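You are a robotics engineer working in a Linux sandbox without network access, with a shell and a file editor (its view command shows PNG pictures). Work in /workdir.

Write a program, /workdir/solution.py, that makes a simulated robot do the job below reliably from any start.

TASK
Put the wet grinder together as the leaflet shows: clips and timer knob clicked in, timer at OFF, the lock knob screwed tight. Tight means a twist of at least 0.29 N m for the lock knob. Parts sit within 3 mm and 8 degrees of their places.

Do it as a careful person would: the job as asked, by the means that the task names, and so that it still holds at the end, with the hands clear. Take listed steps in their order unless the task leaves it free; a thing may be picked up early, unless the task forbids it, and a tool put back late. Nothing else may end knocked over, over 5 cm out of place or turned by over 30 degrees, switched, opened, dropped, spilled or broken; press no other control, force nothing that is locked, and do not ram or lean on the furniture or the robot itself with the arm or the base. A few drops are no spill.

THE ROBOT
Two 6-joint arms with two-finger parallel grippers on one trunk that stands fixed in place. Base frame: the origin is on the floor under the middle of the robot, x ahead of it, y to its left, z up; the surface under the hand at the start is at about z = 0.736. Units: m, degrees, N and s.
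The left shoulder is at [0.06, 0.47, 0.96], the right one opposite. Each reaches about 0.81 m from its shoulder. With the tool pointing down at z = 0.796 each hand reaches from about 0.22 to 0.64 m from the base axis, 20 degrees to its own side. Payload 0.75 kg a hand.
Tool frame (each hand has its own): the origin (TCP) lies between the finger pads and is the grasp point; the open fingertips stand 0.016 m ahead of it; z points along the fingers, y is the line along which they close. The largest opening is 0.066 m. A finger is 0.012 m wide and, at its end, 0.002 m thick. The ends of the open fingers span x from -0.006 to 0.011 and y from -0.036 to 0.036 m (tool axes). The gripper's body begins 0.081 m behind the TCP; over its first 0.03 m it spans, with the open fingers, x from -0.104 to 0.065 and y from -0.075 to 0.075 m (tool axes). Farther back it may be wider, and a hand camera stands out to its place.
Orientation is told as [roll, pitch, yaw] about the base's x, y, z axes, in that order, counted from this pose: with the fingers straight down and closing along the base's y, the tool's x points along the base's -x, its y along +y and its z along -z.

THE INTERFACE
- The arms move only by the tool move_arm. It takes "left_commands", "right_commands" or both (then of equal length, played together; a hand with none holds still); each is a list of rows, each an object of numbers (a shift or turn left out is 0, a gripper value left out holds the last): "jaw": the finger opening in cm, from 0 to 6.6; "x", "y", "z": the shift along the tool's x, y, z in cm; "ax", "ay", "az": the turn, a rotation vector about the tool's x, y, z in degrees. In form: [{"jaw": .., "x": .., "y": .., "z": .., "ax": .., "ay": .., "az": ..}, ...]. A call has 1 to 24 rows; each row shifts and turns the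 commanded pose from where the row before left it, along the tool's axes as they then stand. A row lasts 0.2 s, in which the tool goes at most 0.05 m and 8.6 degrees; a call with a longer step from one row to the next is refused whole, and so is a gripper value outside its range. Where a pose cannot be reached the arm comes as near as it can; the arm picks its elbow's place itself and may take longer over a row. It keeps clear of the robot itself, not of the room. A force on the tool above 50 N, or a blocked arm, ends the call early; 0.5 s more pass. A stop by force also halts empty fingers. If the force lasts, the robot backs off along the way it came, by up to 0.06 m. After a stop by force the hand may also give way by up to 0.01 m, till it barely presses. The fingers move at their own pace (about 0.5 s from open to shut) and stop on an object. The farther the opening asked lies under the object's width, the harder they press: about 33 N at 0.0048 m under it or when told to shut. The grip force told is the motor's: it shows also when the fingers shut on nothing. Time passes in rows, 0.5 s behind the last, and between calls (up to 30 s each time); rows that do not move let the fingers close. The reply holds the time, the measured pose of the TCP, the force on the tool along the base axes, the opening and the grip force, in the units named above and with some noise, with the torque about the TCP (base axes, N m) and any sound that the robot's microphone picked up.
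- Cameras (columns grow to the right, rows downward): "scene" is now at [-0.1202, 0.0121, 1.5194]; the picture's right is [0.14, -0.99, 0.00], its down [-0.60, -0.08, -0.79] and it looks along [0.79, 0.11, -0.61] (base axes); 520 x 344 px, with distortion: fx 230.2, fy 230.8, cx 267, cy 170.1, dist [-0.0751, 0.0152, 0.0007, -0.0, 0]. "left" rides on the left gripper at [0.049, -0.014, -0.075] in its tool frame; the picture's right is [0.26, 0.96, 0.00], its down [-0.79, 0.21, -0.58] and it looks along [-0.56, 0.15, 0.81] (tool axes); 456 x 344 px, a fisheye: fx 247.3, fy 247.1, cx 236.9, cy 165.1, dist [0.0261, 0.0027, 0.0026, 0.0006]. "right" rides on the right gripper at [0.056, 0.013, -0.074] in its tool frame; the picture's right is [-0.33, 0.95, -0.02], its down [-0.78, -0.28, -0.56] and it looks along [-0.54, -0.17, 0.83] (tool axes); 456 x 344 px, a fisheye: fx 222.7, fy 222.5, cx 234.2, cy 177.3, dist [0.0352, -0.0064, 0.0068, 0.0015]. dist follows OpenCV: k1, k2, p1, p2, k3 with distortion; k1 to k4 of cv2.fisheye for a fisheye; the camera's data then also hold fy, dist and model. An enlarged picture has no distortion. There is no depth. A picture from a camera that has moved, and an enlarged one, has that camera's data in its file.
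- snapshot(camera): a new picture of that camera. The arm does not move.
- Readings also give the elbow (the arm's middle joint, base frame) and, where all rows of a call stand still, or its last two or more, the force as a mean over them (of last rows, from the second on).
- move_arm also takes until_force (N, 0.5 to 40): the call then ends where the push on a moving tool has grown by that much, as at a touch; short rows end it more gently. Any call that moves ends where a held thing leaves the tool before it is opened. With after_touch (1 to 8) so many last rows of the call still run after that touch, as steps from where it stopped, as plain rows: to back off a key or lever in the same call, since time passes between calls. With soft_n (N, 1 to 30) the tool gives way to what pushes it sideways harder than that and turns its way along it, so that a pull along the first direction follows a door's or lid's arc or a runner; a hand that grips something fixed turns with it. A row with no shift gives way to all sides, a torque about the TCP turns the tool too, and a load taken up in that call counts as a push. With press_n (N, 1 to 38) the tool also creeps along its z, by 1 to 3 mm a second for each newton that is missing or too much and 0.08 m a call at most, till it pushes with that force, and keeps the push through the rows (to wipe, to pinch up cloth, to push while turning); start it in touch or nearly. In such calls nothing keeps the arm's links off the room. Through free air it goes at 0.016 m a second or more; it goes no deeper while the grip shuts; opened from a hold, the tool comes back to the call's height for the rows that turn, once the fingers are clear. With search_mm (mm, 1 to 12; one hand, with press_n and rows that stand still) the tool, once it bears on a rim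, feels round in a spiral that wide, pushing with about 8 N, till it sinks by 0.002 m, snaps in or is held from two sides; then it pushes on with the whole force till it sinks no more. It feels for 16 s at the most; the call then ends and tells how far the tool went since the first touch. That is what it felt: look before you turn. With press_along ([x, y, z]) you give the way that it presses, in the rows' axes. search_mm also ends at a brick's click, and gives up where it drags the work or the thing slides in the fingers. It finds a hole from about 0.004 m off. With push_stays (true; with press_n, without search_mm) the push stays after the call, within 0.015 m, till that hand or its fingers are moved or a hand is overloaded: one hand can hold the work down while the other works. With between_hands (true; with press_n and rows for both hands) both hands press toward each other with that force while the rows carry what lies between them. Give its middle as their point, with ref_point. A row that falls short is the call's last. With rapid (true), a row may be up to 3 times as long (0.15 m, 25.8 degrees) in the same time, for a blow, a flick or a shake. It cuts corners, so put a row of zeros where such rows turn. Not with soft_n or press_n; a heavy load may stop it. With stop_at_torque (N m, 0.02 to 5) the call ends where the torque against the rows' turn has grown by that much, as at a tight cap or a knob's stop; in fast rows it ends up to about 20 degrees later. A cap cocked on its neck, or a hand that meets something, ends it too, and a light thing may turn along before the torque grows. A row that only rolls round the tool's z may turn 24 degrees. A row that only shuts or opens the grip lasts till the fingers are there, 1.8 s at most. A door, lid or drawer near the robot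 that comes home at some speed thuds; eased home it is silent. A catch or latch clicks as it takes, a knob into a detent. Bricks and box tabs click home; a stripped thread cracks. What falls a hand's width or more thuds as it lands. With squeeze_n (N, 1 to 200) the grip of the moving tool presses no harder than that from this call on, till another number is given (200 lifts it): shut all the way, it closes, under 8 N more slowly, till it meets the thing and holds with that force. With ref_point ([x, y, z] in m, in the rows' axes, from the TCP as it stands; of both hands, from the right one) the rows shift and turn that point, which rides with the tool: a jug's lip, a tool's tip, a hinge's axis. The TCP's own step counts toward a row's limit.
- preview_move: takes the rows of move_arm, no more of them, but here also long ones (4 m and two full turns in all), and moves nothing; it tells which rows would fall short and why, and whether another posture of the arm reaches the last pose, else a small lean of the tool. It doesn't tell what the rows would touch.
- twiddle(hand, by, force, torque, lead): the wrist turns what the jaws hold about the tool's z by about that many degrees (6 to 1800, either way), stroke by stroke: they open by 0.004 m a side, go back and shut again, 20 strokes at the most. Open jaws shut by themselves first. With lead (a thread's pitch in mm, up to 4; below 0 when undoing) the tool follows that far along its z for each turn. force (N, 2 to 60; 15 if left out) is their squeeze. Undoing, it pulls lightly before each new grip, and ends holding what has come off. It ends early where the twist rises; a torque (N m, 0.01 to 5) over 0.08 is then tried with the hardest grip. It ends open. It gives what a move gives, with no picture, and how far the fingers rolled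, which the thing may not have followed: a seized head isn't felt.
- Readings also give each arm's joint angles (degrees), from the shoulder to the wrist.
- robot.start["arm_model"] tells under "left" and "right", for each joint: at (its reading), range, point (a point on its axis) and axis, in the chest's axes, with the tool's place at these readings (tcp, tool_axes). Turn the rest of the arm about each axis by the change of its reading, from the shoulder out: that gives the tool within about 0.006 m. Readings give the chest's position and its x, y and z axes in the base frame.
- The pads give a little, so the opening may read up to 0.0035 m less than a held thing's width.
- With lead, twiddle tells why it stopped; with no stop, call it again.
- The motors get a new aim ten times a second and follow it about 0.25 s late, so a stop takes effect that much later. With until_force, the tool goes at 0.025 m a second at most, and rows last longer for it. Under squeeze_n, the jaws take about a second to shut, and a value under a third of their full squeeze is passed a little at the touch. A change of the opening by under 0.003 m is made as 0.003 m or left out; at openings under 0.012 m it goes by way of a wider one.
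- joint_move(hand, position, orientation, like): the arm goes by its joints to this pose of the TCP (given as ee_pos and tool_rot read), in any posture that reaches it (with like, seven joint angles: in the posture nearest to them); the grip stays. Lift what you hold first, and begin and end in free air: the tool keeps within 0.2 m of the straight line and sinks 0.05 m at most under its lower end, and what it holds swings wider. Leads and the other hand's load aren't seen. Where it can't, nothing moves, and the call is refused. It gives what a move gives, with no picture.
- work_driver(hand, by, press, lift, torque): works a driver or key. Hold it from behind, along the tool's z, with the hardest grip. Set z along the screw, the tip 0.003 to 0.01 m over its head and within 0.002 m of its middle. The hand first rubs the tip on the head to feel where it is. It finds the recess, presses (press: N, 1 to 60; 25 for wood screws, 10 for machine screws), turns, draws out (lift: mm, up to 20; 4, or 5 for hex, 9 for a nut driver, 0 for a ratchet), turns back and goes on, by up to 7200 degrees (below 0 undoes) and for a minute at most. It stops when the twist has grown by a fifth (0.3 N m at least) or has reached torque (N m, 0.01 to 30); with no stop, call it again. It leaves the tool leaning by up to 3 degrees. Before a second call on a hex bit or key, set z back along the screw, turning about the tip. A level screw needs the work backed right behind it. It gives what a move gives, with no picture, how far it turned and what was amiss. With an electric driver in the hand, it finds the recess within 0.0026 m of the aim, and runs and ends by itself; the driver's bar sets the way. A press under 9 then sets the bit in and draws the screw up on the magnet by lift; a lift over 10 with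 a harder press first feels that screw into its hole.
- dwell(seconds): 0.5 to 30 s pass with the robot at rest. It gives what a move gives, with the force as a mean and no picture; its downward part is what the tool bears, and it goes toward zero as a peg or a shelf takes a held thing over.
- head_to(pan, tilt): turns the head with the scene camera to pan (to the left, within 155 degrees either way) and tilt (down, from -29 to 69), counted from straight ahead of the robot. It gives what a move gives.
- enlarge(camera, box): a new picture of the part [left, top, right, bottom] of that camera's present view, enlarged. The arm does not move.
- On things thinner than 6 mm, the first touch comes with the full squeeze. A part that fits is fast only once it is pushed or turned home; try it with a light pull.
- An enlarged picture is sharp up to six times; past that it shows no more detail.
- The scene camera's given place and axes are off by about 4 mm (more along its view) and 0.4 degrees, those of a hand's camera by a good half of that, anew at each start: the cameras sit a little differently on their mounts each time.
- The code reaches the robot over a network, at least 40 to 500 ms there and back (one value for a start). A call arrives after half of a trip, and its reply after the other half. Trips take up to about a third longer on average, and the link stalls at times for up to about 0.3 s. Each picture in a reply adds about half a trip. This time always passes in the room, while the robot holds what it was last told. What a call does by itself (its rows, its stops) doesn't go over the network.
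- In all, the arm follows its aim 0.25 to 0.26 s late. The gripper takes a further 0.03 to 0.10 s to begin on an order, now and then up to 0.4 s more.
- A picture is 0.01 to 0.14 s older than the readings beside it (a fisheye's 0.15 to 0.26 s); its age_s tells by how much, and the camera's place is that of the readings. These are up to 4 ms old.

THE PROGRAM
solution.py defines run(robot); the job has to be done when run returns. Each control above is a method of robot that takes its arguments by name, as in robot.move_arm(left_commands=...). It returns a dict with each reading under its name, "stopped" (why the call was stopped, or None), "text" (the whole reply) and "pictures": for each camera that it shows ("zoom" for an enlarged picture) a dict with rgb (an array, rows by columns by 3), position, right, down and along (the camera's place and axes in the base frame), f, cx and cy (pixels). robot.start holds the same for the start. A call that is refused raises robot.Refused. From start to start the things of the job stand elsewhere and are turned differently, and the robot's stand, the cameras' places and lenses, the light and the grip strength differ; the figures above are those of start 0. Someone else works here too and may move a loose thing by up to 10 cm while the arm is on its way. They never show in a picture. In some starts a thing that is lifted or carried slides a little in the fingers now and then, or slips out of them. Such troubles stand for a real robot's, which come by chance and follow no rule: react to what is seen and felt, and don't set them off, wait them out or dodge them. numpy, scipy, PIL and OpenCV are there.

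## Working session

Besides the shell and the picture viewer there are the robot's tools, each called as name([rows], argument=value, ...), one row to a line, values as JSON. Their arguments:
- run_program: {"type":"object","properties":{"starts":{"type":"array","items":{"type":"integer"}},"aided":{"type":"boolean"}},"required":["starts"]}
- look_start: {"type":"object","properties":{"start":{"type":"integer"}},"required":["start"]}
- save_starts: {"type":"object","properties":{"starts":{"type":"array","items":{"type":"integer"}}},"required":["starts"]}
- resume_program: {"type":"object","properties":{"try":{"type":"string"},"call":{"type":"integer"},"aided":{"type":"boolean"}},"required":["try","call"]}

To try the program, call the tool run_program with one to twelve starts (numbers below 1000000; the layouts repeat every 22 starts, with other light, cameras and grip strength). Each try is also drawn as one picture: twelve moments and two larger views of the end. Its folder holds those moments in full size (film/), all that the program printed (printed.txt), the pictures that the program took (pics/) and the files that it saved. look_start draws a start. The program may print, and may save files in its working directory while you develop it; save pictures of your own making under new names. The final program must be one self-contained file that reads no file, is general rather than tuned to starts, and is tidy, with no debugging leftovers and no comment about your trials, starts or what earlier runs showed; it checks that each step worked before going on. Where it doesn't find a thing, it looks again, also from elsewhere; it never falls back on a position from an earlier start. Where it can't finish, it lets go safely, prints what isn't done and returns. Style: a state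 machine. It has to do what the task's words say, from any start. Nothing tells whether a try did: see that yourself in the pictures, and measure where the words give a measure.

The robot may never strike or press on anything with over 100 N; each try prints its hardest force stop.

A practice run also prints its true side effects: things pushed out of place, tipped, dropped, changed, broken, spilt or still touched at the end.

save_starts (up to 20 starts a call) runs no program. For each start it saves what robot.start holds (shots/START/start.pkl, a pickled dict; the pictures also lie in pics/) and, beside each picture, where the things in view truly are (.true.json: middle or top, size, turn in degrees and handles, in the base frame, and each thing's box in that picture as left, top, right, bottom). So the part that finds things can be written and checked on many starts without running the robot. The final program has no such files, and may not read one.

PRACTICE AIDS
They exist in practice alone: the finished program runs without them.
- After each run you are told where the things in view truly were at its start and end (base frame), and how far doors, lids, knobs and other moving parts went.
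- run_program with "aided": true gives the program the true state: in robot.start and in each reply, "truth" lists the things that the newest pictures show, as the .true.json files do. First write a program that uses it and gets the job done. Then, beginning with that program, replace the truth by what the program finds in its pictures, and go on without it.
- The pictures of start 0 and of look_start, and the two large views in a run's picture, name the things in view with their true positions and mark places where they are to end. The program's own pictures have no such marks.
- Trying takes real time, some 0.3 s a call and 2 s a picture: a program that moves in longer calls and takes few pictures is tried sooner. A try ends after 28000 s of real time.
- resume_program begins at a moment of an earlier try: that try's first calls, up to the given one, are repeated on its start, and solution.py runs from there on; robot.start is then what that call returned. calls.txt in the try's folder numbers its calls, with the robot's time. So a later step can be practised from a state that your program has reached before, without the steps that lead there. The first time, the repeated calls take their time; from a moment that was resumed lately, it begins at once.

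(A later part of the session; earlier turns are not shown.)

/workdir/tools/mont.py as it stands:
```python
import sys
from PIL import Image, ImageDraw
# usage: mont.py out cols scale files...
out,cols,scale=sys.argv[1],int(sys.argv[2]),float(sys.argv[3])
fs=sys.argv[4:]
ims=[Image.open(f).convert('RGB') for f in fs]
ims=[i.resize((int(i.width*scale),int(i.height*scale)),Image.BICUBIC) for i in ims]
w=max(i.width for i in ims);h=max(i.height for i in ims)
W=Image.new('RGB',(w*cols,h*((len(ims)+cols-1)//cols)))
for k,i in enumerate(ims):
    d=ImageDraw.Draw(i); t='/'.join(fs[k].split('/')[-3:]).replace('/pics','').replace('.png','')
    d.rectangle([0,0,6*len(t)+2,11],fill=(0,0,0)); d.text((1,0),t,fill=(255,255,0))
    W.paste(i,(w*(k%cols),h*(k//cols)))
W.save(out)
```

```bash
cd /workdir && md5sum solution.py && sed -n 140,447p src/50_scene.py
```

```text
c6f5d5d7eb28fdae55bdcab42906c247  solution.py
            self.search(self.head, wide, wanted)
            if not self.base.found:
                raise Trouble("the base is not to be seen")
            self.map_table(wide)

    def map_table(self, view):
        level = GRID + self.table.at[2] * UP
        rgb = sample(view.rgb, view.project(level))
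        green = self.palette.share("table", rgb) > 0.5
        green &= rgb[..., 1] > 0.62 * np.median(rgb[green, 1])
        green = cv2.morphologyEx(green.astype(np.uint8), cv2.MORPH_OPEN, np.ones((2, 7)))
        self.table_area = cv2.fillConvexPoly(0 * green, cv2.convexHull(cv2.findNonZero(green)), 1) > 0
        y, x = GRID[0, 60:-60, 1], GRID[self.table_area.argmax(0)[60:-60], 0, 0]
        self.front = np.polyfit(y, x, 1)

        wood = self.palette.share("wood", sample(view.rgb, view.project(level + BOARD * MM * UP))) > 0.5
        wood[wood] = view.unhidden(level[wood] + BOARD * MM * UP, [self.base] * self.base.found)
        wood = cv2.morphologyEx((wood & self.table_area).astype(np.uint8), cv2.MORPH_OPEN, np.ones((3, 3)))
        _, patches = cv2.connectedComponents(wood)
        wood &= np.bincount(patches.ravel())[patches] > 24
        self.boards = []
        for side in (-1, 1):
            cells = GRID[(wood > 0) & (side * (GRID[..., 1] - self.corridor(wood)) > 0)]
            if len(cells) > 300:
                corners = cv2.boxPoints(cv2.minAreaRect(np.float32(cells[:, :2] / MM)))
                shape = Shape(Block([(x, y, z) for x, y in corners for z in (-100, BOARD)], drawn=False))
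                self.boards.append(Body(shape, parent=self.table))

    @staticmethod
    def corridor(wood):
        """The y that parts the wood into a left and a right board."""
        y, split = GRID[wood > 0, 1], 0.0
        for _ in range(5):
            if y.min() < split < y.max():
                split = (np.percentile(y[y < split], 90) + np.percentile(y[y > split], 10)) / 2
        return split

    # parts

    def unexplained(self, part, view):
        """The ground's cells, and those in front of which is something unknown and not much larger than the part."""
        ground = self.ground(GRID, part) + 3 * MM * UP
        rgb = sample(view.rgb, view.project(ground))
        strange = self.palette.share("wood", rgb) + self.palette.share("table", rgb) < 0.7
        strange[strange] = view.unhidden(ground[strange], self.screens())
        low = ground[..., 2] < self.table.at[2] + 0.015
        if part.shape.reach < 0.12:
            large = cv2.blur(np.float32(strange & low), (20, 20)) > 0.85
            strange &= cv2.dilate(np.uint8(large), np.ones((23, 23))) == 0
        return ground, strange & self.table_area & (part.handled | low)

    def candidates(self, part, view):
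        """Spots of the ground, best first, over which a patch has the part's colour and size."""
        ground, strange = self.unexplained(part, view)
        share = self.palette.share(part.kind.colour, sample(view.rgb, view.project(ground))) * strange
        width = np.sqrt(part.shape.half[0] * part.shape.half[1]) / CELL
        patch = cv2.GaussianBlur(share, (0, 0), 0.6 * width) - 0.8 * cv2.GaussianBlur(share, (0, 0), 1.5 * width)
        peaks = (patch == cv2.dilate(patch, np.ones((5, 5)))) & (patch > max(0.03, 0.2 * patch.max()))
        spots = ground[peaks][np.argsort(-patch[peaks])[:9 if part.kind.tint < 0.2 else 5]] - 3 * MM * UP
        sight = view.camera.at - spots
        return spots + sight * [1, 1, 0] / sight[:, 2:] * min(part.shape.half.min(), BASE_TOP * MM)

    def guesses(self, part, view, spot):
        """Poses near a spot, best first, in which the part's outline meets edges."""
        pixel, reach, scored = view.pixel_size(spot), part.shape.reach, []
        blur = float(np.clip(round(0.03 * reach / pixel), 1, 5))
        leans = [UPRIGHT] + [turn(angle * DEG) for turn in (rot_x, rot_y) for angle in (-16, 16) if self.in_drum(spot)]
        sizes = (0.965, 1.035, 1) if part is self.base else (1,)
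        rests = part.kind.rests[:2] if part.name == "clip" and self.in_drum(spot) else part.kind.rests
        for size, rest in [(size, lean @ rest) for size in sizes for lean in leans for rest in rests]:
            part.parent, part.scale = None, size * self.belief.scale
            for yaw in np.arange(0, part.kind.period(rest), 6 if reach > 0.08 else 12):
                part.T = part.resting(spot, rot_z(yaw * DEG) @ rest)
                _, uv, normals = view.outline(part, self.known(), 2 * blur + 1)
                if len(uv) > 10:
                    shift, score = view.best_shift(uv, normals, int((8 * MM + 0.4 * reach) / pixel), blur)
                    moved = view.project(part.middle + np.diag([MM, MM, 0]))
                    by = np.linalg.solve((moved[:2] - moved[2]).T / MM, shift)
                    scored.append((score, shifted(part.T, np.r_[by, 0])))
        best = []
        for score, T in sorted(scored, key=lambda entry: -entry[0]):
            if all(np.linalg.norm(difference(T, other)[3:]) > 40 * DEG for other in best):
                best.append(T)
        return [self.grounded(part, T, view.camera.at) for T in best[:2 + len(leans)]]

    def try_pose(self, part, view, T):
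        """Fits the part from a pose on the ground; gives how well edges and colour bear it out."""
        radius = part.footing if part.shape.reach < 0.08 else 6 * MM
        around = self.ground(apply(T, part.shape.middle) + radius * CUBE, part)[:, 2]
        uneven = np.ptp(around) > MM or self.in_drum(T[:3, 3])
        rise = 6 if uneven else 1.5 if part.name == "stone" else 0.4
        tilt = 10 if uneven and part.last_seen else 0.3
        self.belief.put(part, self.table, inverse(self.table.T) @ T, spread((20, 20, rise), (tilt, tilt, 15)))
        match, = self.belief.fit([(view, part)], self.screens(), (9, 6, 4, 3, 2)[2 * (part.shape.reach < 0.08):])
        fitting = min(self.tinted(part, view) / part.kind.tint, self.apart(part, view) / 0.4)
        hidden = len(view.outline(part)[0]) - match.count
        if part is self.base and not self.stub_shows(view):
            fitting = min(fitting, 0.6)
        refuted = sum(np.linalg.norm(point - part.at) < 6 * MM for point in part.last_seen)
        score = match.score * match.count / (match.count + 4 + 0.3 * hidden) * min(1.0, fitting) * 0.85 ** refuted
        return 0.0 if self.implausible(part) or score > 0.4 and self.bared(part, view) > 0.42 else score

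    def implausible(self, part):
        """Whether a part would be inside another, or high over the table though no hand has lifted it."""
        points = apply(part.world, part.cloud())
        aloft = not part.handled and points[:, 2].min() > self.table.at[2] + 0.05
        return aloft or any(other.distance(part.middle[None], MM)[0] < -2 * MM or (other.distance(points, MM) < MM).mean() > 0.7
                            for other in self.known(part))

    def tinted(self, part, view, *also):
        """The share of the part that shows in its colour."""
        rgb = view.colours(part, self.screens())
        return sum(self.palette.share(colour, rgb).sum() for colour in (part.kind.colour, *also)) / (len(rgb) + 1)

    def stub_shows(self, view):
        """Whether the base has its dark timer stub where its pose would put it."""
        inner, outer = (np.median(sample(view.rgb, view.project(self.base.point(MM * (STUB + r * Round.spokes(1, 0.3))))))
                        for r in (4.5, 11))
        return inner < 0.7 * outer

    def apart(self, part, view):
        """The share of the ground around a part that shows bare, as it does not around a picture of the part."""
        ring = self.ground(part.middle + (part.shape.reach + 4 * MM) * Round.spokes(1, 0.15), part)
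        ring = ring[view.unhidden(ring + MM * UP, self.screens() + [part])]
        rgb = sample(view.rgb, view.project(ring))
        bare = self.palette.share("wood", rgb) + self.palette.share("table", rgb)
        return np.maximum(bare, ring[:, 2] > self.table.at[2] + 0.02).sum() / (len(ring) + 0.1)

    def trial(self, part, view, T):
        """The score and the pose that a fit from a pose would give."""
        memory = self.belief.remember()
        result = self.try_pose(part, view, T), view, part.world
        self.belief.recall(memory)
        return result

    @staticmethod
    def rivals(part, view, T):
        """Turned or shifted poses that are easily mistaken for a given one."""
        angles = [a for a in (-12, 12, 90, 180, 270) if abs(a) < part.kind.period(UPRIGHT)]
        pivots = [apply(T, part.shape.middle), T[:3, 3]][:1 + (np.linalg.norm(part.shape.middle[:2]) > MM)]
        aside = 0.1 * part.shape.reach * unit((T[:3, 3] - view.camera.at) * FLAT)
        return [about(pivot, rot_z(a * DEG)) @ T for pivot in pivots for a in angles] + [shifted(T, s * aside) for s in (-1, 1)]

    def search(self, eye, wide, wanted):
        """Looks for those of the wanted parts that are missing."""
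        ground = self.ground(GRID[self.table_area][::3])
        self.palette = eye.palette = Palette()
        self.palette.adapt(sample(wide.rgb, wide.project(ground[wide.shows(wide.project(ground))])))
        views = []
        for part in sorted((p for p in wanted if not p.found), key=lambda p: -p.shape.reach):
            part.found = bool(part.lost_at_seat and self.in_seat(part, eye) or self.on_ground(part, eye, wide, views))

    def on_ground(self, part, eye, wide, views):
        """Whether a missing part shows lying somewhere. The close-ups that this takes are added to the views."""
        best, reach = (0, None, None), part.shape.reach
        for spot in self.candidates(part, wide):
            middle = spot + part.shape.half[2] * UP
            radius = max(1.15 * reach, reach + 0.02, 0.15 * np.linalg.norm(middle - eye.camera.at))
            view = next((v for v, r in views if r < 1.4 * radius
                         and v.shows(v.project(middle), 1.1 * reach / v.pixel_size(middle))), None)
            if view is None:
                view = eye.close_up(middle, radius)
                views.append((view, radius))
            best = max([best] + [self.trial(part, view, T) for T in self.guesses(part, view, spot)], key=first)
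            if best[0] > 0.55:
                break
        before = 0.25
        while best[0] > before + 0.03:
            before, view, T = best
            best = max([best] + [self.trial(part, view, rival) for rival in self.rivals(part, view, T)], key=first)
        score, view, T = best
        found = score > (0.68 if part is self.base else 0.44)
        if found:
            self.try_pose(part, view, self.grounded(part, T, view.camera.at))
            self.read_mark(part, view)
            note("found", part.name, float(score), float(self.bared(part, view)), part.at)
        return found

    def in_seat(self, part, eye):
        """Whether a part shows in its seat."""
        memory, self.palette = self.belief.remember(), eye.palette
        self.belief.put(part, part.seat.parent, part.seat.T, spread((2, 2, 3), 3))
        if eye.lens.shows(eye.lens.project(part.middle)):
            view = eye.close_up(part.middle, part.shape.reach + 0.04)
            match = self.belief.observe(view, [part], self.screens(), []).get(part)
            note("in seat", part.name, match and match.score, self.tinted(part, view), self.bared(part, view))
            if match and match.score > 0.5 and self.tinted(part, view) > part.kind.tint and self.bared(part, view) < 0.34:
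                return True
        self.belief.recall(memory)
        return False

    def bared(self, part, view):
        """How clearly the edges show that the part should hide."""
        others, scores = [body for body in self.screens() if body is not part], []
        for body in self.known(part):
            points, uv, normals = view.outline(body, others)
            scores += list(view.agreement(uv, normals)[part.hides(body.point(points), view.camera.at)]) if len(uv) else []
        return sum(scores) / (len(scores) + 30)

    def hiding_places(self, part):
        """Where the hands should look for a part that the head does not see."""
        top = self.base.point(BASE_TOP * MM * UP)
        places = part.last_seen[-1:] + part.last_seen[:-1][:1]
        for arm, side in self.sides.items():
            places += [top + (x, arm.sign * 0.06, 0) for x in (0.06, -0.06)] + [side + (x, 0, 0) for x in (0.15, -0.1)]
        return self.ground(places)

    def read_mark(self, part, view):
        """Turns the timer knob round if its white mark shows on the other half of its fin."""
        if part.name == "timer knob":
            points = part.point(np.array([(s * x, y, 24.6) for s in (1, -1) for y in (-1.5, 0, 1.5) for x in range(5, 12)]) * MM)
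            if view.unhidden(points, self.screens()).all() and unit(part.local(view.camera.at))[2] > 0.4:
                ahead, behind = sample(view.rgb, view.project(points))[:, 1].reshape(2, 3, -1).mean(2).max(1)
                if behind > 1.3 * ahead:
                    part.T = part.T @ pose(R=rot_z(np.pi))

    # looking from a hand

    def calibrate_camera(self, arm):
        """Finds how the camera sits on its hand from where it shows the fingers."""
        view = self.eyes[arm].lens
        start = self.belief.sweep(view, arm.fingers, arm.fingers)
        self.belief.fit([(view, finger) for finger in arm.fingers], arm.fingers, (6, 4, 3, 2, 1.5), start)

    def look(self, arm, lead=(), view=None):
        """Updates the belief from a picture of a hand's camera; gives the parts that are not where they were expected."""
        view, self.palette = view or self.eyes[arm].whole(), self.eyes[arm].palette
        groups = [[part for part in lead if (part is arm.held) == held] for held in (False, True)]
        bodies = [self.drum] if arm.held is self.drum else self.known()  # glimpses through the drum's bore mislead
        amiss = self.amiss(view, self.belief.observe(view, bodies, self.screens(), groups))
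        for part in set(lead) - set(amiss):
            self.read_mark(part, view)
        return amiss

    def watch(self, arm):
        """Sees from the head where a hand has a part that blocks its own camera's view."""
        view = self.head.close_up(arm.held.at - 0.06 * UP, 0.27)
        self.belief.observe(view, [arm.held, self.base], self.screens() + [arm.palm], [[arm.held]])

    def inspect(self, arm, part, *beside):
        """Looks at a part that may have been nudged or lie tilted; tells whether it is there."""
        view, memory, results = self.eyes[arm].whole(), self.belief.remember(), []
        for handicap, doubt in ((0, spread((1, 1, 0.2), (0.2, 0.2, 2))), (0.15, spread((5, 5, 3), (12, 12, 8)))):
            self.belief.recall(memory)
            self.belief.loosen(part, doubt)
            there = (self.base if part.done else part) not in self.look(arm, [part, *beside], view)
            score = Match(view, part, self.screens(), 1).score - handicap
            results.append((there and (score > 0.35 or not handicap), score, self.belief.remember()))
            if part.done or score > 0.6:
                break
        there, _, memory = max(results, key=lambda result: result[:2])
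        self.belief.recall(memory)
        return there

    def inspect_held(self, arm, view):
        """Sees how a part lies in the fingers, where it may have slid down or turned; gives the parts that are amiss."""
        part, memory, results = arm.held, self.belief.remember(), []
        tiny = part.name == "clip"  # too little of it shows to tell much
        usual = spread((0.8, 0.2, 0.6), 1) if tiny else spread((1.2, 0.2, 1.2), (1, 4, 1))
        for handicap, drop, doubt in ((0, 0, usual), (0.15, 4.5, usual), (0.18, 9, usual), (0.2, 0, spread((5, 0.3, 5), (4, 15, 4)))):
            self.belief.recall(memory)
            arm.grip.T = start = shifted(arm.grip.T, -drop * MM * arm.hand.world[2, :3] * [1, 0, 1])
            self.belief.loosen(arm.grip, doubt)
            amiss = self.look(arm, (part, part.seat.parent), view)
            strayed = np.linalg.norm(difference(arm.grip.T, start)[:3]) / max(doubt[0], 1.2 * MM)
            merit = Match(view, part, self.screens(), 1).score + view.purity(part, arm.fingers) - 0.04 * strayed ** 2
            results.append((merit - handicap * (1 + tiny), amiss, self.belief.remember()))
            if results[-1][0] > 1.45:
                break
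        note("held", np.array([result[0] for result in results]) * 100)
        _, amiss, memory = max(results, key=first)
        self.belief.recall(memory)
        return amiss

    def amiss(self, view, matches):
        built = {part: match.count * (match.score - SEEN) for part, match in matches.items() if part.done and part.name != "stone"}
        turned = self.cradle in built and matches[self.cradle].count * (matches[self.cradle].score - 0.42) < -25
        amiss = [self.base] * int(sum(built.values()) < -8 or turned)
        grips = [arm.grip for arm in self.arms]
        colourless = [part for part in self.named("clip") if part in matches and part.parent not in grips
                      and self.tinted(part, view, "wood", "glare") < 0.45]
        return amiss + [part for part, match in matches.items() if not part.done and (match.score < SEEN or part in colourless)]

    def check_base(self):
        """Looks whether the base has moved, and finds it again if it has."""
        view = self.head.close_up(self.base.middle, 0.3)
        built, memory, fits = [part for part in self.parts if part.done], self.belief.remember(), []
        for shift, turn in ((0.5, 0.3), (15, 4), (45, 10)):
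            self.belief.recall(memory)
            self.belief.loosen(self.base, spread((shift, shift, 0), (0, 0, turn)))
            matches = self.belief.observe(view, built, self.screens(), [])
            fits.append((sum(match.count * match.score for match in matches.values()) - shift, self.belief.remember()))
            if self.base in matches and matches[self.base].score > 0.7:
                break
        self.belief.recall(max(fits, key=first)[1])
        if self.cradle in matches:
            self.check_cradle(view)

    def check_cradle(self, view):
        """Finds how far the cradle is turned on the shaft."""
        cradle, screens = self.cradle, self.screens() + [arm.palm for arm in self.arms]
        start, fits = cradle.T, [(0.25, cradle.T)]
        for angle in range(-90, 90, 3):
            cradle.T = start @ pose(R=rot_z(angle * DEG))
            _, uv, normals = view.outline(cradle, screens)
            fits.append((view.agreement(uv, normals, 1).sum() / (len(uv) + 20) + 0.05 * (angle == 0), cradle.T))
        cradle.T = max(fits, key=first)[1]
        self.belief.loosen(cradle, spread(0, (0, 0, 3 * (cradle.T is not start))))
```

View /workdir/runs/090_start257/film.png

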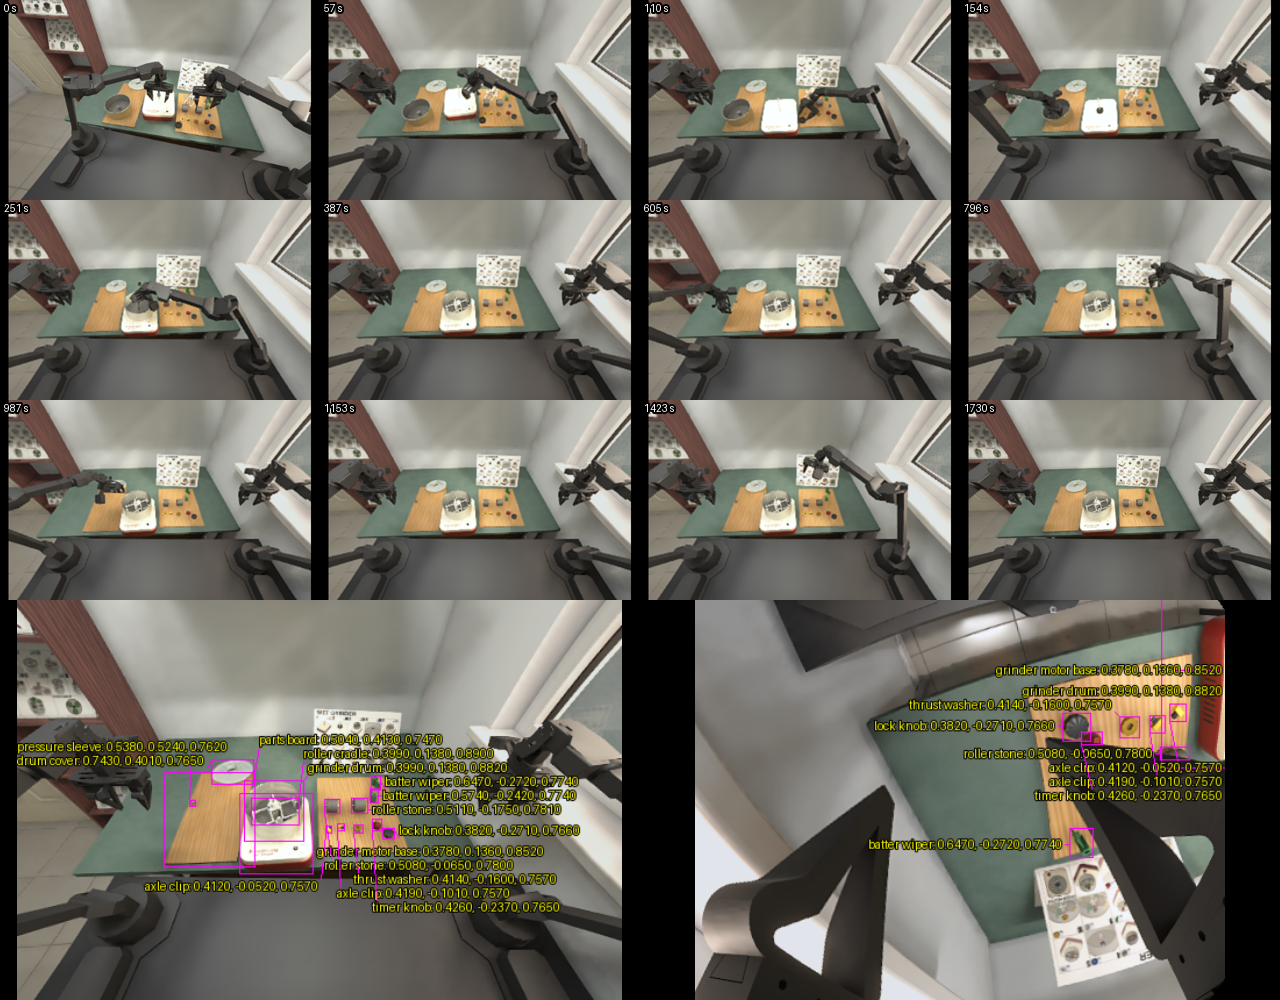

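```bash
cd /workdir && ls runs/090_start257/pics | grep png | sort -n | sed 's/.png//' | head -150 | tr '\n' ' ' | fold -w 220; echo; awk '$1>95 && $1<260' runs/090_start257/calls.txt | awk '{printf "%s:%d:%s ", $1,$2,substr($4,1,1)} END{print ""}' | fold -w 220; cat dev/dbg.py | head -120
```

```text
000_left 000_right 000_scene 005_scene 006_zoom 007_zoom 008_zoom 009_zoom 010_zoom 012_zoom 013_zoom 016_left 018_left 021_left 023_left 028_right 031_right 033_right 036_right 041_left 044_left 051_left 055_left 059_le
ft 063_left 069_right 078_right 090_right 095_left 097_left 109_zoom 110_left 111_zoom 119_left 123_zoom 124_zoom 125_zoom 126_zoom 127_zoom 130_right 142_zoom 143_zoom 144_zoom 145_zoom 146_zoom 147_zoom 150_right 157_r
ight 170_right 173_right 186_zoom 189_right 201_right 204_right 219_right 222_right 226_zoom 227_zoom 228_zoom 229_zoom 230_zoom 231_zoom 232_zoom 233_zoom 235_zoom 238_right 239_zoom 240_zoom 241_zoom 242_zoom 248_left 
249_zoom 250_zoom 251_zoom 252_zoom 253_zoom 256_left 257_zoom 258_zoom 259_zoom 262_left 263_zoom 264_zoom 270_right 271_zoom 272_zoom 273_zoom 274_zoom 275_zoom 278_right 279_zoom 281_zoom 282_zoom 283_zoom 284_zoom 28
6_right 287_zoom 289_right 290_zoom 295_zoom 296_zoom 297_zoom 298_zoom 299_zoom 300_zoom 301_zoom 302_zoom 303_zoom 306_right 307_zoom 308_zoom 309_zoom 310_zoom 312_zoom 318_left 319_zoom 320_zoom 321_zoom 322_zoom 323
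_zoom 327_left 328_zoom 329_zoom 330_zoom 331_zoom 334_left 335_zoom 336_zoom 337_zoom 340_left 341_zoom 342_zoom 343_zoom 348_right 349_zoom 350_zoom 351_zoom 352_zoom 353_zoom 358_right 359_zoom 360_zoom 361_zoom 362_z
oom 363_zoom 365_right 366_zoom 368_right 369_zoom 370_zoom 
96:197:m 97:198:j 98:198:e 99:198:e 100:199:e 101:199:e 102:200:e 103:208:m 104:208:s 105:209:m 106:211:m 107:212:m 108:213:m 109:214:m 110:220:m 111:222:m 112:222:j 113:226:m 114:227:j 115:227:e 116:228:e 117:228:e 118:
228:e 119:229:e 120:230:e 121:238:m 122:238:s 123:240:m 124:241:m 125:242:m 126:244:m 127:249:m 128:251:m 129:251:s 130:252:m 131:253:m 132:256:m 133:258:m 134:260:m 135:262:m 136:264:m 137:265:m 138:266:m 139:268:m 140:
268:s 141:277:m 142:278:m 143:278:s 144:280:m 145:281:j 146:282:m 147:283:j 148:285:m 149:286:m 150:287:j 151:292:m 152:294:m 153:295:j 154:295:e 155:303:m 156:304:m 157:304:s 158:307:m 159:308:m 160:311:m 161:313:m 162:
314:m 163:316:m 164:322:m 165:328:m 166:331:m 167:331:s 168:336:j 169:337:m 170:337:s 171:341:m 172:344:m 173:345:m 174:348:m 175:349:m 176:352:m 177:354:m 178:356:m 179:357:j 180:358:m 181:359:m 182:361:m 183:362:m 184:
362:s 185:366:m 186:366:s 187:372:m 188:376:m 189:376:j 190:377:e 191:377:e 192:377:e 193:378:e 194:379:e 195:380:e 196:381:e 197:387:e 198:389:e 199:395:m 200:396:m 201:397:s 202:397:e 203:398:e 204:399:e 205:406:e 206:
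413:m 207:414:m 208:415:j 209:418:m 210:418:s 211:419:e 212:420:e 213:421:e 214:422:e 215:429:e 216:435:m 217:435:s 218:436:e 219:437:e 220:443:e 221:451:m 222:452:m 223:452:s 224:452:e 225:453:e 226:458:m 227:459:j 228:
464:m 229:466:m 230:466:s 231:467:e 232:468:e 233:469:e 234:470:e 235:471:e 236:478:m 237:483:m 238:483:s 239:484:e 240:484:e 241:486:e 242:487:e 243:489:e 244:501:m 245:501:s 246:501:e 247:506:m 248:506:s 249:506:e 250:
508:m 251:511:m 252:512:j 253:512:e 254:513:e 255:513:e 256:514:e 257:514:e 258:516:e 259:517:e 
class Proxy:
    def __init__(s,robot): s.r=robot;s.n=0;s.t=0;s.truth=None;s.log=[]
    def __getstate__(s): return dict(n=s.n,t=s.t,truth=None,log=[])
    def __setstate__(s,d): s.__dict__.update(d)
    def __getattr__(s,k):
        a=getattr(s.__dict__['r'],k)
        if k in('start','Refused'): return a
        def f(**kw):
            s.n+=1;r=a(**kw);s.t=r.get('time_s',s.t)
            if r.get('pictures'): s.truth=r.get('truth')
            s.log.append((s.n,k,kw,{x:y for x,y in r.items() if x!='pictures'}))
            x=[l for l in r['text'].splitlines() if any(w in l.lower() for w in('sound','heard','click','thud','crack'))]
            if x: note('SOUND',x)
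            return r
        return f
PX=None;LOGF=None;NP=[0];JOB=None
def note(*w):
    print('%d %.0fs'%(PX.n,PX.t),*[np.round(x,1 if np.abs(x).max()>.9 else 3).tolist() if isinstance(x,(np.ndarray,float)) else x for x in w],file=LOGF,flush=True)
_ob=Belief.observe
def _observe(self,view,bodies,others,*a,**k):
    m=_ob(self,view,bodies,others,*a,**k);p=JOB.todo[0] if JOB.todo else None
    cv2.imwrite('v%03d.jpg'%PX.n,overlay(view,list(m)+(JOB.arm.fingers if JOB.arm else []),others,label=' '*22+'%s %s'%(JOB.now,p and p.name)))
    if JOB.arm and JOB.arm.held: cv2.imwrite('r%03d.png'%PX.n,view.raw[...,::-1])
    pickle.dump(dict(lens={k:v for k,v in vars(view).items() if k in('focus','centre','lens','dist')},cam=view.camera.world,scale=self.scale,truth=PX.truth,state=JOB.now,side=JOB.arm and JOB.arm.side,hand=JOB.arm and JOB.arm.hand.world,width=JOB.arm and JOB.arm.width,
        bodies=[(JOB.scene.parts.index(b),b.name,b.world,getattr(b.parent,'name','grip'),m[b].score if b in m else None) for b in bodies]),open('w%03d.pkl'%PX.n,'wb'))
    s=' '.join('%s:%.2f/%d'%(b.name[:4],x.score,x.count) for b,x in m.items() if b in(p,JOB.scene.base,JOB.scene.cradle) or x.score<.4)
    e=''
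    for b in m:
        T=[b.middle-t['centre'] for t in PX.truth or [] if TRUE.get(t['name'])==b.name]
        if T and b in(p,JOB.scene.base): e+=' %s%s'%(b.name[:4],(min(T,key=np.linalg.norm)*1000).round(1).tolist())
    note('  look',len(m),s,e);return m
Belief.observe=_observe
class Done(Exception): pass
def tr(name,near):
    return min([t for t in PX.truth if TRUE.get(t['name'])==name],key=lambda t:np.linalg.norm(near-t['centre']))
def save(self,name):
    class Pk(pickle.Pickler):
        def persistent_id(s,o):
            if isinstance(o,type) and globals().get(o.__name__) is o and o.__module__==Job.__module__: return o.__name__
            return SHAPES.get(id(o))
    with open('ck_%03d_%s_%s.pkl'%(PX.n,self.now,name.split()[0]),'wb') as f: Pk(f).dump(self)
def _step(self,state):
    self.now=state.__name__;name=self.todo[0].name if self.todo else '-'
    note('==',self.now,name,'cpu %.0f mem %d'%(time.process_time(),__import__('resource').getrusage(0).ru_maxrss>>10))
    save(self,name)
    if STOP(self.now,name): raise Done
    try: return state()
    except Trouble as t: note('TROUBLE',t);raise
Job.step=_step
View.__getstate__=lambda s:{k:v for k,v in vars(s).items() if k not in('rgb','tone','fields','raw')}
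KINDS=catalogue();catalogue=lambda:KINDS
SHAPES={**{id(k):('kind',i) for i,k in enumerate(KINDS)},**{id(k.shape):('shape',i) for i,k in enumerate(KINDS)},**{id(v):('finger',i) for i,v in FINGERS.items()}}
STOP=lambda state,part:False
RESUME=None;AFTER=None
def unpickle(path):
    class Up(pickle.Unpickler):
        def persistent_load(s,i): return globals()[i] if isinstance(i,str) else FINGERS[i[1]] if i[0]=='finger' else KINDS[i[1]] if i[0]=='kind' else KINDS[i[1]].shape
    J=Up(open(path,'rb')).load();J.planner.fouling={}
    if hasattr(J,'upright') and not hasattr(J,'drag'):
        J.stage=J.choose;J.drag=12.;J.rounds=J.presses=0;J.bearing=J.upright;J.scene.sides={a:J.scene.table.at+(.57,a.sign*.29,0) for a in J.arms}
        for p in J.scene.parts: p.done=p not in J.todo;p.fast=False
        for a in J.arms: a.snapped=False;J.scene.eyes[a].palette=Palette()
    if not hasattr(J,'ear'):
        J.ear=Ear()
        for a in J.arms: a.ear=J.ear
    return J
def run(robot):
    global PX,LOGF,JOB
    LOGF=open('log.txt','w')
    try:
        if RESUME and robot.start.get('time_s',1)>0:
            JOB=unpickle(RESUME);PX=JOB.robot;PX.r=robot
            AFTER(JOB) if AFTER else JOB.run(getattr(JOB,JOB.now))
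        else:
            pickle.dump(robot.start,open('start.pkl','wb'));PX=Proxy(robot);JOB=Job(PX);JOB.run()
    except Done: pass
    except Exception: print(traceback.format_exc()[-900:])
    save(JOB,'END');pickle.dump(PX.log,open('calls.pkl','wb'));print('left:',[p.name for p in JOB.todo][:1])
Arm.spent=False;Part.handled=False;Planner.failed=[]
Part.lost_at_seat=False;Job.retries=0
Scene.helper=None
Job.catches=0
Part.footing=property(lambda s:np.clip(s.shape.half[:2].min(),.006,.02),lambda s,v:None)
```

```bash
cd /workdir/runs/090_start257/pics && python ../../../tools/mont.py /tmp/m.png 4 0.75 150_right.png 157_right.png 170_right.png 173_right.png 186_zoom.png 189_right.png 201_right.png 204_right.png 219_right.png 222_right.png 226_zoom.png 228_zoom.png; cd /workdir; grep -n "class Part" -A75 src/*.py | cut -d- -f3- ; grep -n "def observe" -B48 -A28 src/30_vision.py | cut -d- -f2-; cat dev/off.py
```

```text
src/30_vision.py:71:class Part(Body):
    def __init__(self, kind):
        super().__init__(kind.shape)
        self.kind, self.name, self.mass = kind, kind.name, kind.mass
        self.footing = np.clip(kind.shape.half[:2].min(), 6 * MM, 20 * MM)  # how far from its middle it may find support
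        self.found = self.handled = self.lost_at_seat = False
        self.done = kind.name == "base"
        self.seat = None
        self.last_seen = []

    def lose(self):
        self.found, self.last_seen = self.done, [self.at] + self.last_seen[:3]
        self.lost_at_seat |= bool(self.seat) and np.linalg.norm((self.at - self.seat.at) * FLAT) < 0.03

    def offset(self, place):
        """The twist that takes a place to the part, in the axes of the place's parent."""
        T = self.seen_from(place.parent) @ self.sized(self.kind.alike)
        return difference(T[(T[:, :3, :3] * place.T[:3, :3]).sum((1, 2)).argmax()], place.T)

    def seated(self):
        """Whether it is in its place, though perhaps not yet pressed or screwed home."""
        play = 8 if self.name == "drum" else 3.5
        return bool(self.seat) and (np.abs(self.offset(self.seat)) < spread((play, play, max(play, self.kind.proud + 0.5)), 6)).all()

    def teeters(self):
        """Whether it is a clip that stands so far out in its slot that a press would topple it."""
        return self.name == "clip" and apply(inverse(self.seat.world), self.point(0.02 * UP))[0] > 2 * MM

    @property
    def goal(self):
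        """The pose in which it is best put into its seat."""
        return self.seat.world @ ALLOWANCES.get(self.name, np.eye(4))

    @property
    def entry(self):
        return self.kind.entry * self.scale

    def cloud(self):
        return self.shape.cloud(float(np.clip(self.shape.reach / 14, 2 * MM, 12 * MM))) * self.scale

    def resting(self, spot, R):
        """Its pose when it lies, turned by R, with its middle over a spot of the ground."""
        p = spot - R @ self.shape.middle * self.scale
        p[2] = spot[2] - (self.cloud() @ R[2]).min()
        return pose(p, R)


def camera_pose(picture):
    u, _, vt = np.linalg.svd(np.array([picture["right"], picture["down"], picture["along"]]).T)
    return pose(picture["position"], u @ vt)


def doubled(normals):
    x, y = normals[..., 0], normals[..., 1]
    return np.stack([x * x - y * y, 2 * x * y], -1)


def sample(image, uv):
    flat = np.asarray(uv, np.float32).reshape(-1, 2)
    grid = np.resize(flat, (len(flat) // 512 + 1, 512, 2))
    values = cv2.remap(image, grid, None, cv2.INTER_LINEAR, borderMode=cv2.BORDER_REPLICATE)
    return values.reshape(-1, *image.shape[2:])[:len(flat)].reshape(uv.shape[:-1] + image.shape[2:])


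class View:
    """A picture with its lens and the frame of its camera."""

    def __init__(self, picture, camera):
        self.camera = camera
        self.rgb = cv2.GaussianBlur(np.asarray(picture["rgb"], np.float32), (0, 0), 0.8)
        self.size = np.array(self.rgb.shape[1::-1])
        self.focus = np.array([picture["f"], picture.get("fy", picture["f"])])
        self.centre = np.array([picture["cx"], picture["cy"]]) - 0.5
        self.lens, self.dist = picture.get("model"), picture.get("dist")
        tone = np.log(self.rgb + 25)
        self.tone = tone + 0.7 * (tone - tone.mean(2, keepdims=True))
        pull = ((uv[:3] - uv[3]) * normals).sum(2).T / 1e-5
        return np.c_[pull, np.cross(world - body.at, pull), (pull * (world - body.at)).sum(1)]

    def sweep(self, view, bodies, others):
        """Tries the three most uncertain ways in which the outlines can move; gives the best change."""
        outlines = [(body, *view.outline(body, others)) for body in bodies]
        flow = np.vstack([self.flow(view, body, p, n) @ self.motion(body, view.camera) for body, p, _, n in outlines])
        if len(flow) < 8:
            return np.zeros(len(self.cov))
        some = slice(None, None, len(flow) // 220 + 1)
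        flow = flow[some] / np.sqrt(len(flow[some]))
        variances, modes = np.linalg.eigh(flow @ self.cov @ flow.T)
        sigmas = np.sqrt(np.abs(variances[-3:])) + 1e-6
        ways = self.cov @ flow.T @ modes[:, -3:] / sigmas ** 2
        step = max(1.5, np.prod(5 * sigmas + 2) ** (1 / 3) / 22)
        grid = np.stack(np.meshgrid(*[step * np.arange(-n, n + 1) for n in (2.7 * sigmas / step).round()]), -1).reshape(-1, 3)
        points, drift = [], []
        for body, p, _, _ in outlines:
            twist, arm = (self.motion(body, view.camera) @ ways).T, (body.point(p) - body.at)[:, None]
            points.append(body.point(p))
            drift.append(twist[:, :3] + np.cross(twist[:, 3:6], arm) + twist[:, 6:] * arm)
        uv = view.project(np.vstack(points)[some] + np.einsum("gk,nkd->gnd", grid, np.vstack(drift)[some]))
        normals = np.vstack([o[3] for o in outlines])[some]
        score = (view.agreement(uv, normals, round(step)) * view.shows(uv)).mean(1)
        return ways @ grid[np.argmax(score * np.exp(-0.015 * ((grid / sigmas) ** 2).sum(1)))]

    def fit(self, pairs, others, spans, start=None):
        """Updates the belief until, for each pair of view and body, the outline lies on the picture's edges."""
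        state = np.zeros(len(self.cov)) if start is None else start
        self.nudge(state)
        for span in spans:
            matches = [Match(view, body, others, span) for view, body in pairs]
            used = [(m, self.motion(m.body, m.view.camera), self.flow(m.view, m.body, m.points, m.normals))
                    for m in matches if m.count > 3]
            for _ in range(3):
                information, pull = np.zeros_like(self.cov), np.zeros_like(state)
                for match, motion, flow in used:
                    stiffness, force = match.evidence(flow)
                    information += motion.T @ stiffness @ motion
                    pull += force @ motion
                damping = np.eye(len(state)) + self.cov @ information
                change = np.linalg.solve(damping, self.cov @ (pull + information @ state)) - state
                self.nudge(change)
                state = state + change
        cov = np.linalg.solve(damping, self.cov)
        self.cov = (cov + cov.T) / 2
        return matches

383:    def observe(self, view, bodies, others, groups):
        """Fits the bodies that show in a picture, leaving out those that are not where they were believed to be.

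        The coarse search goes by the given groups of bodies, which move independently. Gives the matches by body.
        """
        shown = [body for body in bodies if len(view.outline(body, others)[0]) >= 10]
        if not shown:
            return {}
        memory = self.remember()
        groups = [[body for body in group if body in shown] for group in groups]
        start = sum(self.sweep(view, group, others) for group in list(filter(None, groups)) or [shown])
        matches = {m.body: m for m in self.fit([(view, body) for body in shown], others, (6, 4, 2.5, 2), start)}
        sound = [body for body in shown if matches[body].score > SEEN]
        if len(sound) < len(shown):
            self.recall(memory)
            if sound:
                matches.update({m.body: m for m in self.fit([(view, b) for b in sound], others, (6, 4, 2.5, 2), start)})
        return matches


SEEN = 0.27  # the share of an outline that must lie on edges
import glob
for f in sorted(glob.glob('/workdir/src/*.py'))+['/workdir/dev/hook.py','/workdir/dev/dbg.py']: exec(compile(open(f).read(),f,'exec'))
def note(*w): print(*w)
def ck(run,n): return unpickle(sorted(glob.glob('/workdir/runs/%s/ck_%s*'%(run,n)))[-1])
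import json
from PIL import Image
def fview(f,camera):
    d=json.load(open(f[:-3]+'json'));d['rgb']=np.array(Image.open(f).convert('RGB'));return View(d,camera)
def jview(d,n,camera):
    w=pickle.load(open(d+'/w%03d.pkl'%n,'rb'));L=w['lens']
    im=cv2.resize(cv2.imread(d+'/v%03d.jpg'%n)[...,::-1],None,fx=1/1.5,fy=1/1.5,interpolation=cv2.INTER_AREA)
    return View(dict(rgb=im,f=L['focus'][0],fy=L['focus'][1],cx=L['centre'][0]+.5,cy=L['centre'][1]+.5,model=L['lens'],dist=L['dist']),camera)
_thumbs={}
def raw_of(d,n,side):
    small=lambda f:cv2.resize(cv2.imread(f),(57,43),interpolation=cv2.INTER_AREA).astype(float)
    if (d,side) not in _thumbs: _thumbs[d,side]={f:small(f) for f in glob.glob(d+'/pics/*_%s.png'%side)}
    if not os.path.exists(d+'/v%03d.jpg'%n) or not _thumbs[d,side]: return None
    t=small(d+'/v%03d.jpg'%n)
    e,f=min((np.percentile(np.abs(t-x).mean(2),80),f) for f,x in _thumbs[d,side].items())
    return f if e<1.6 else None
```

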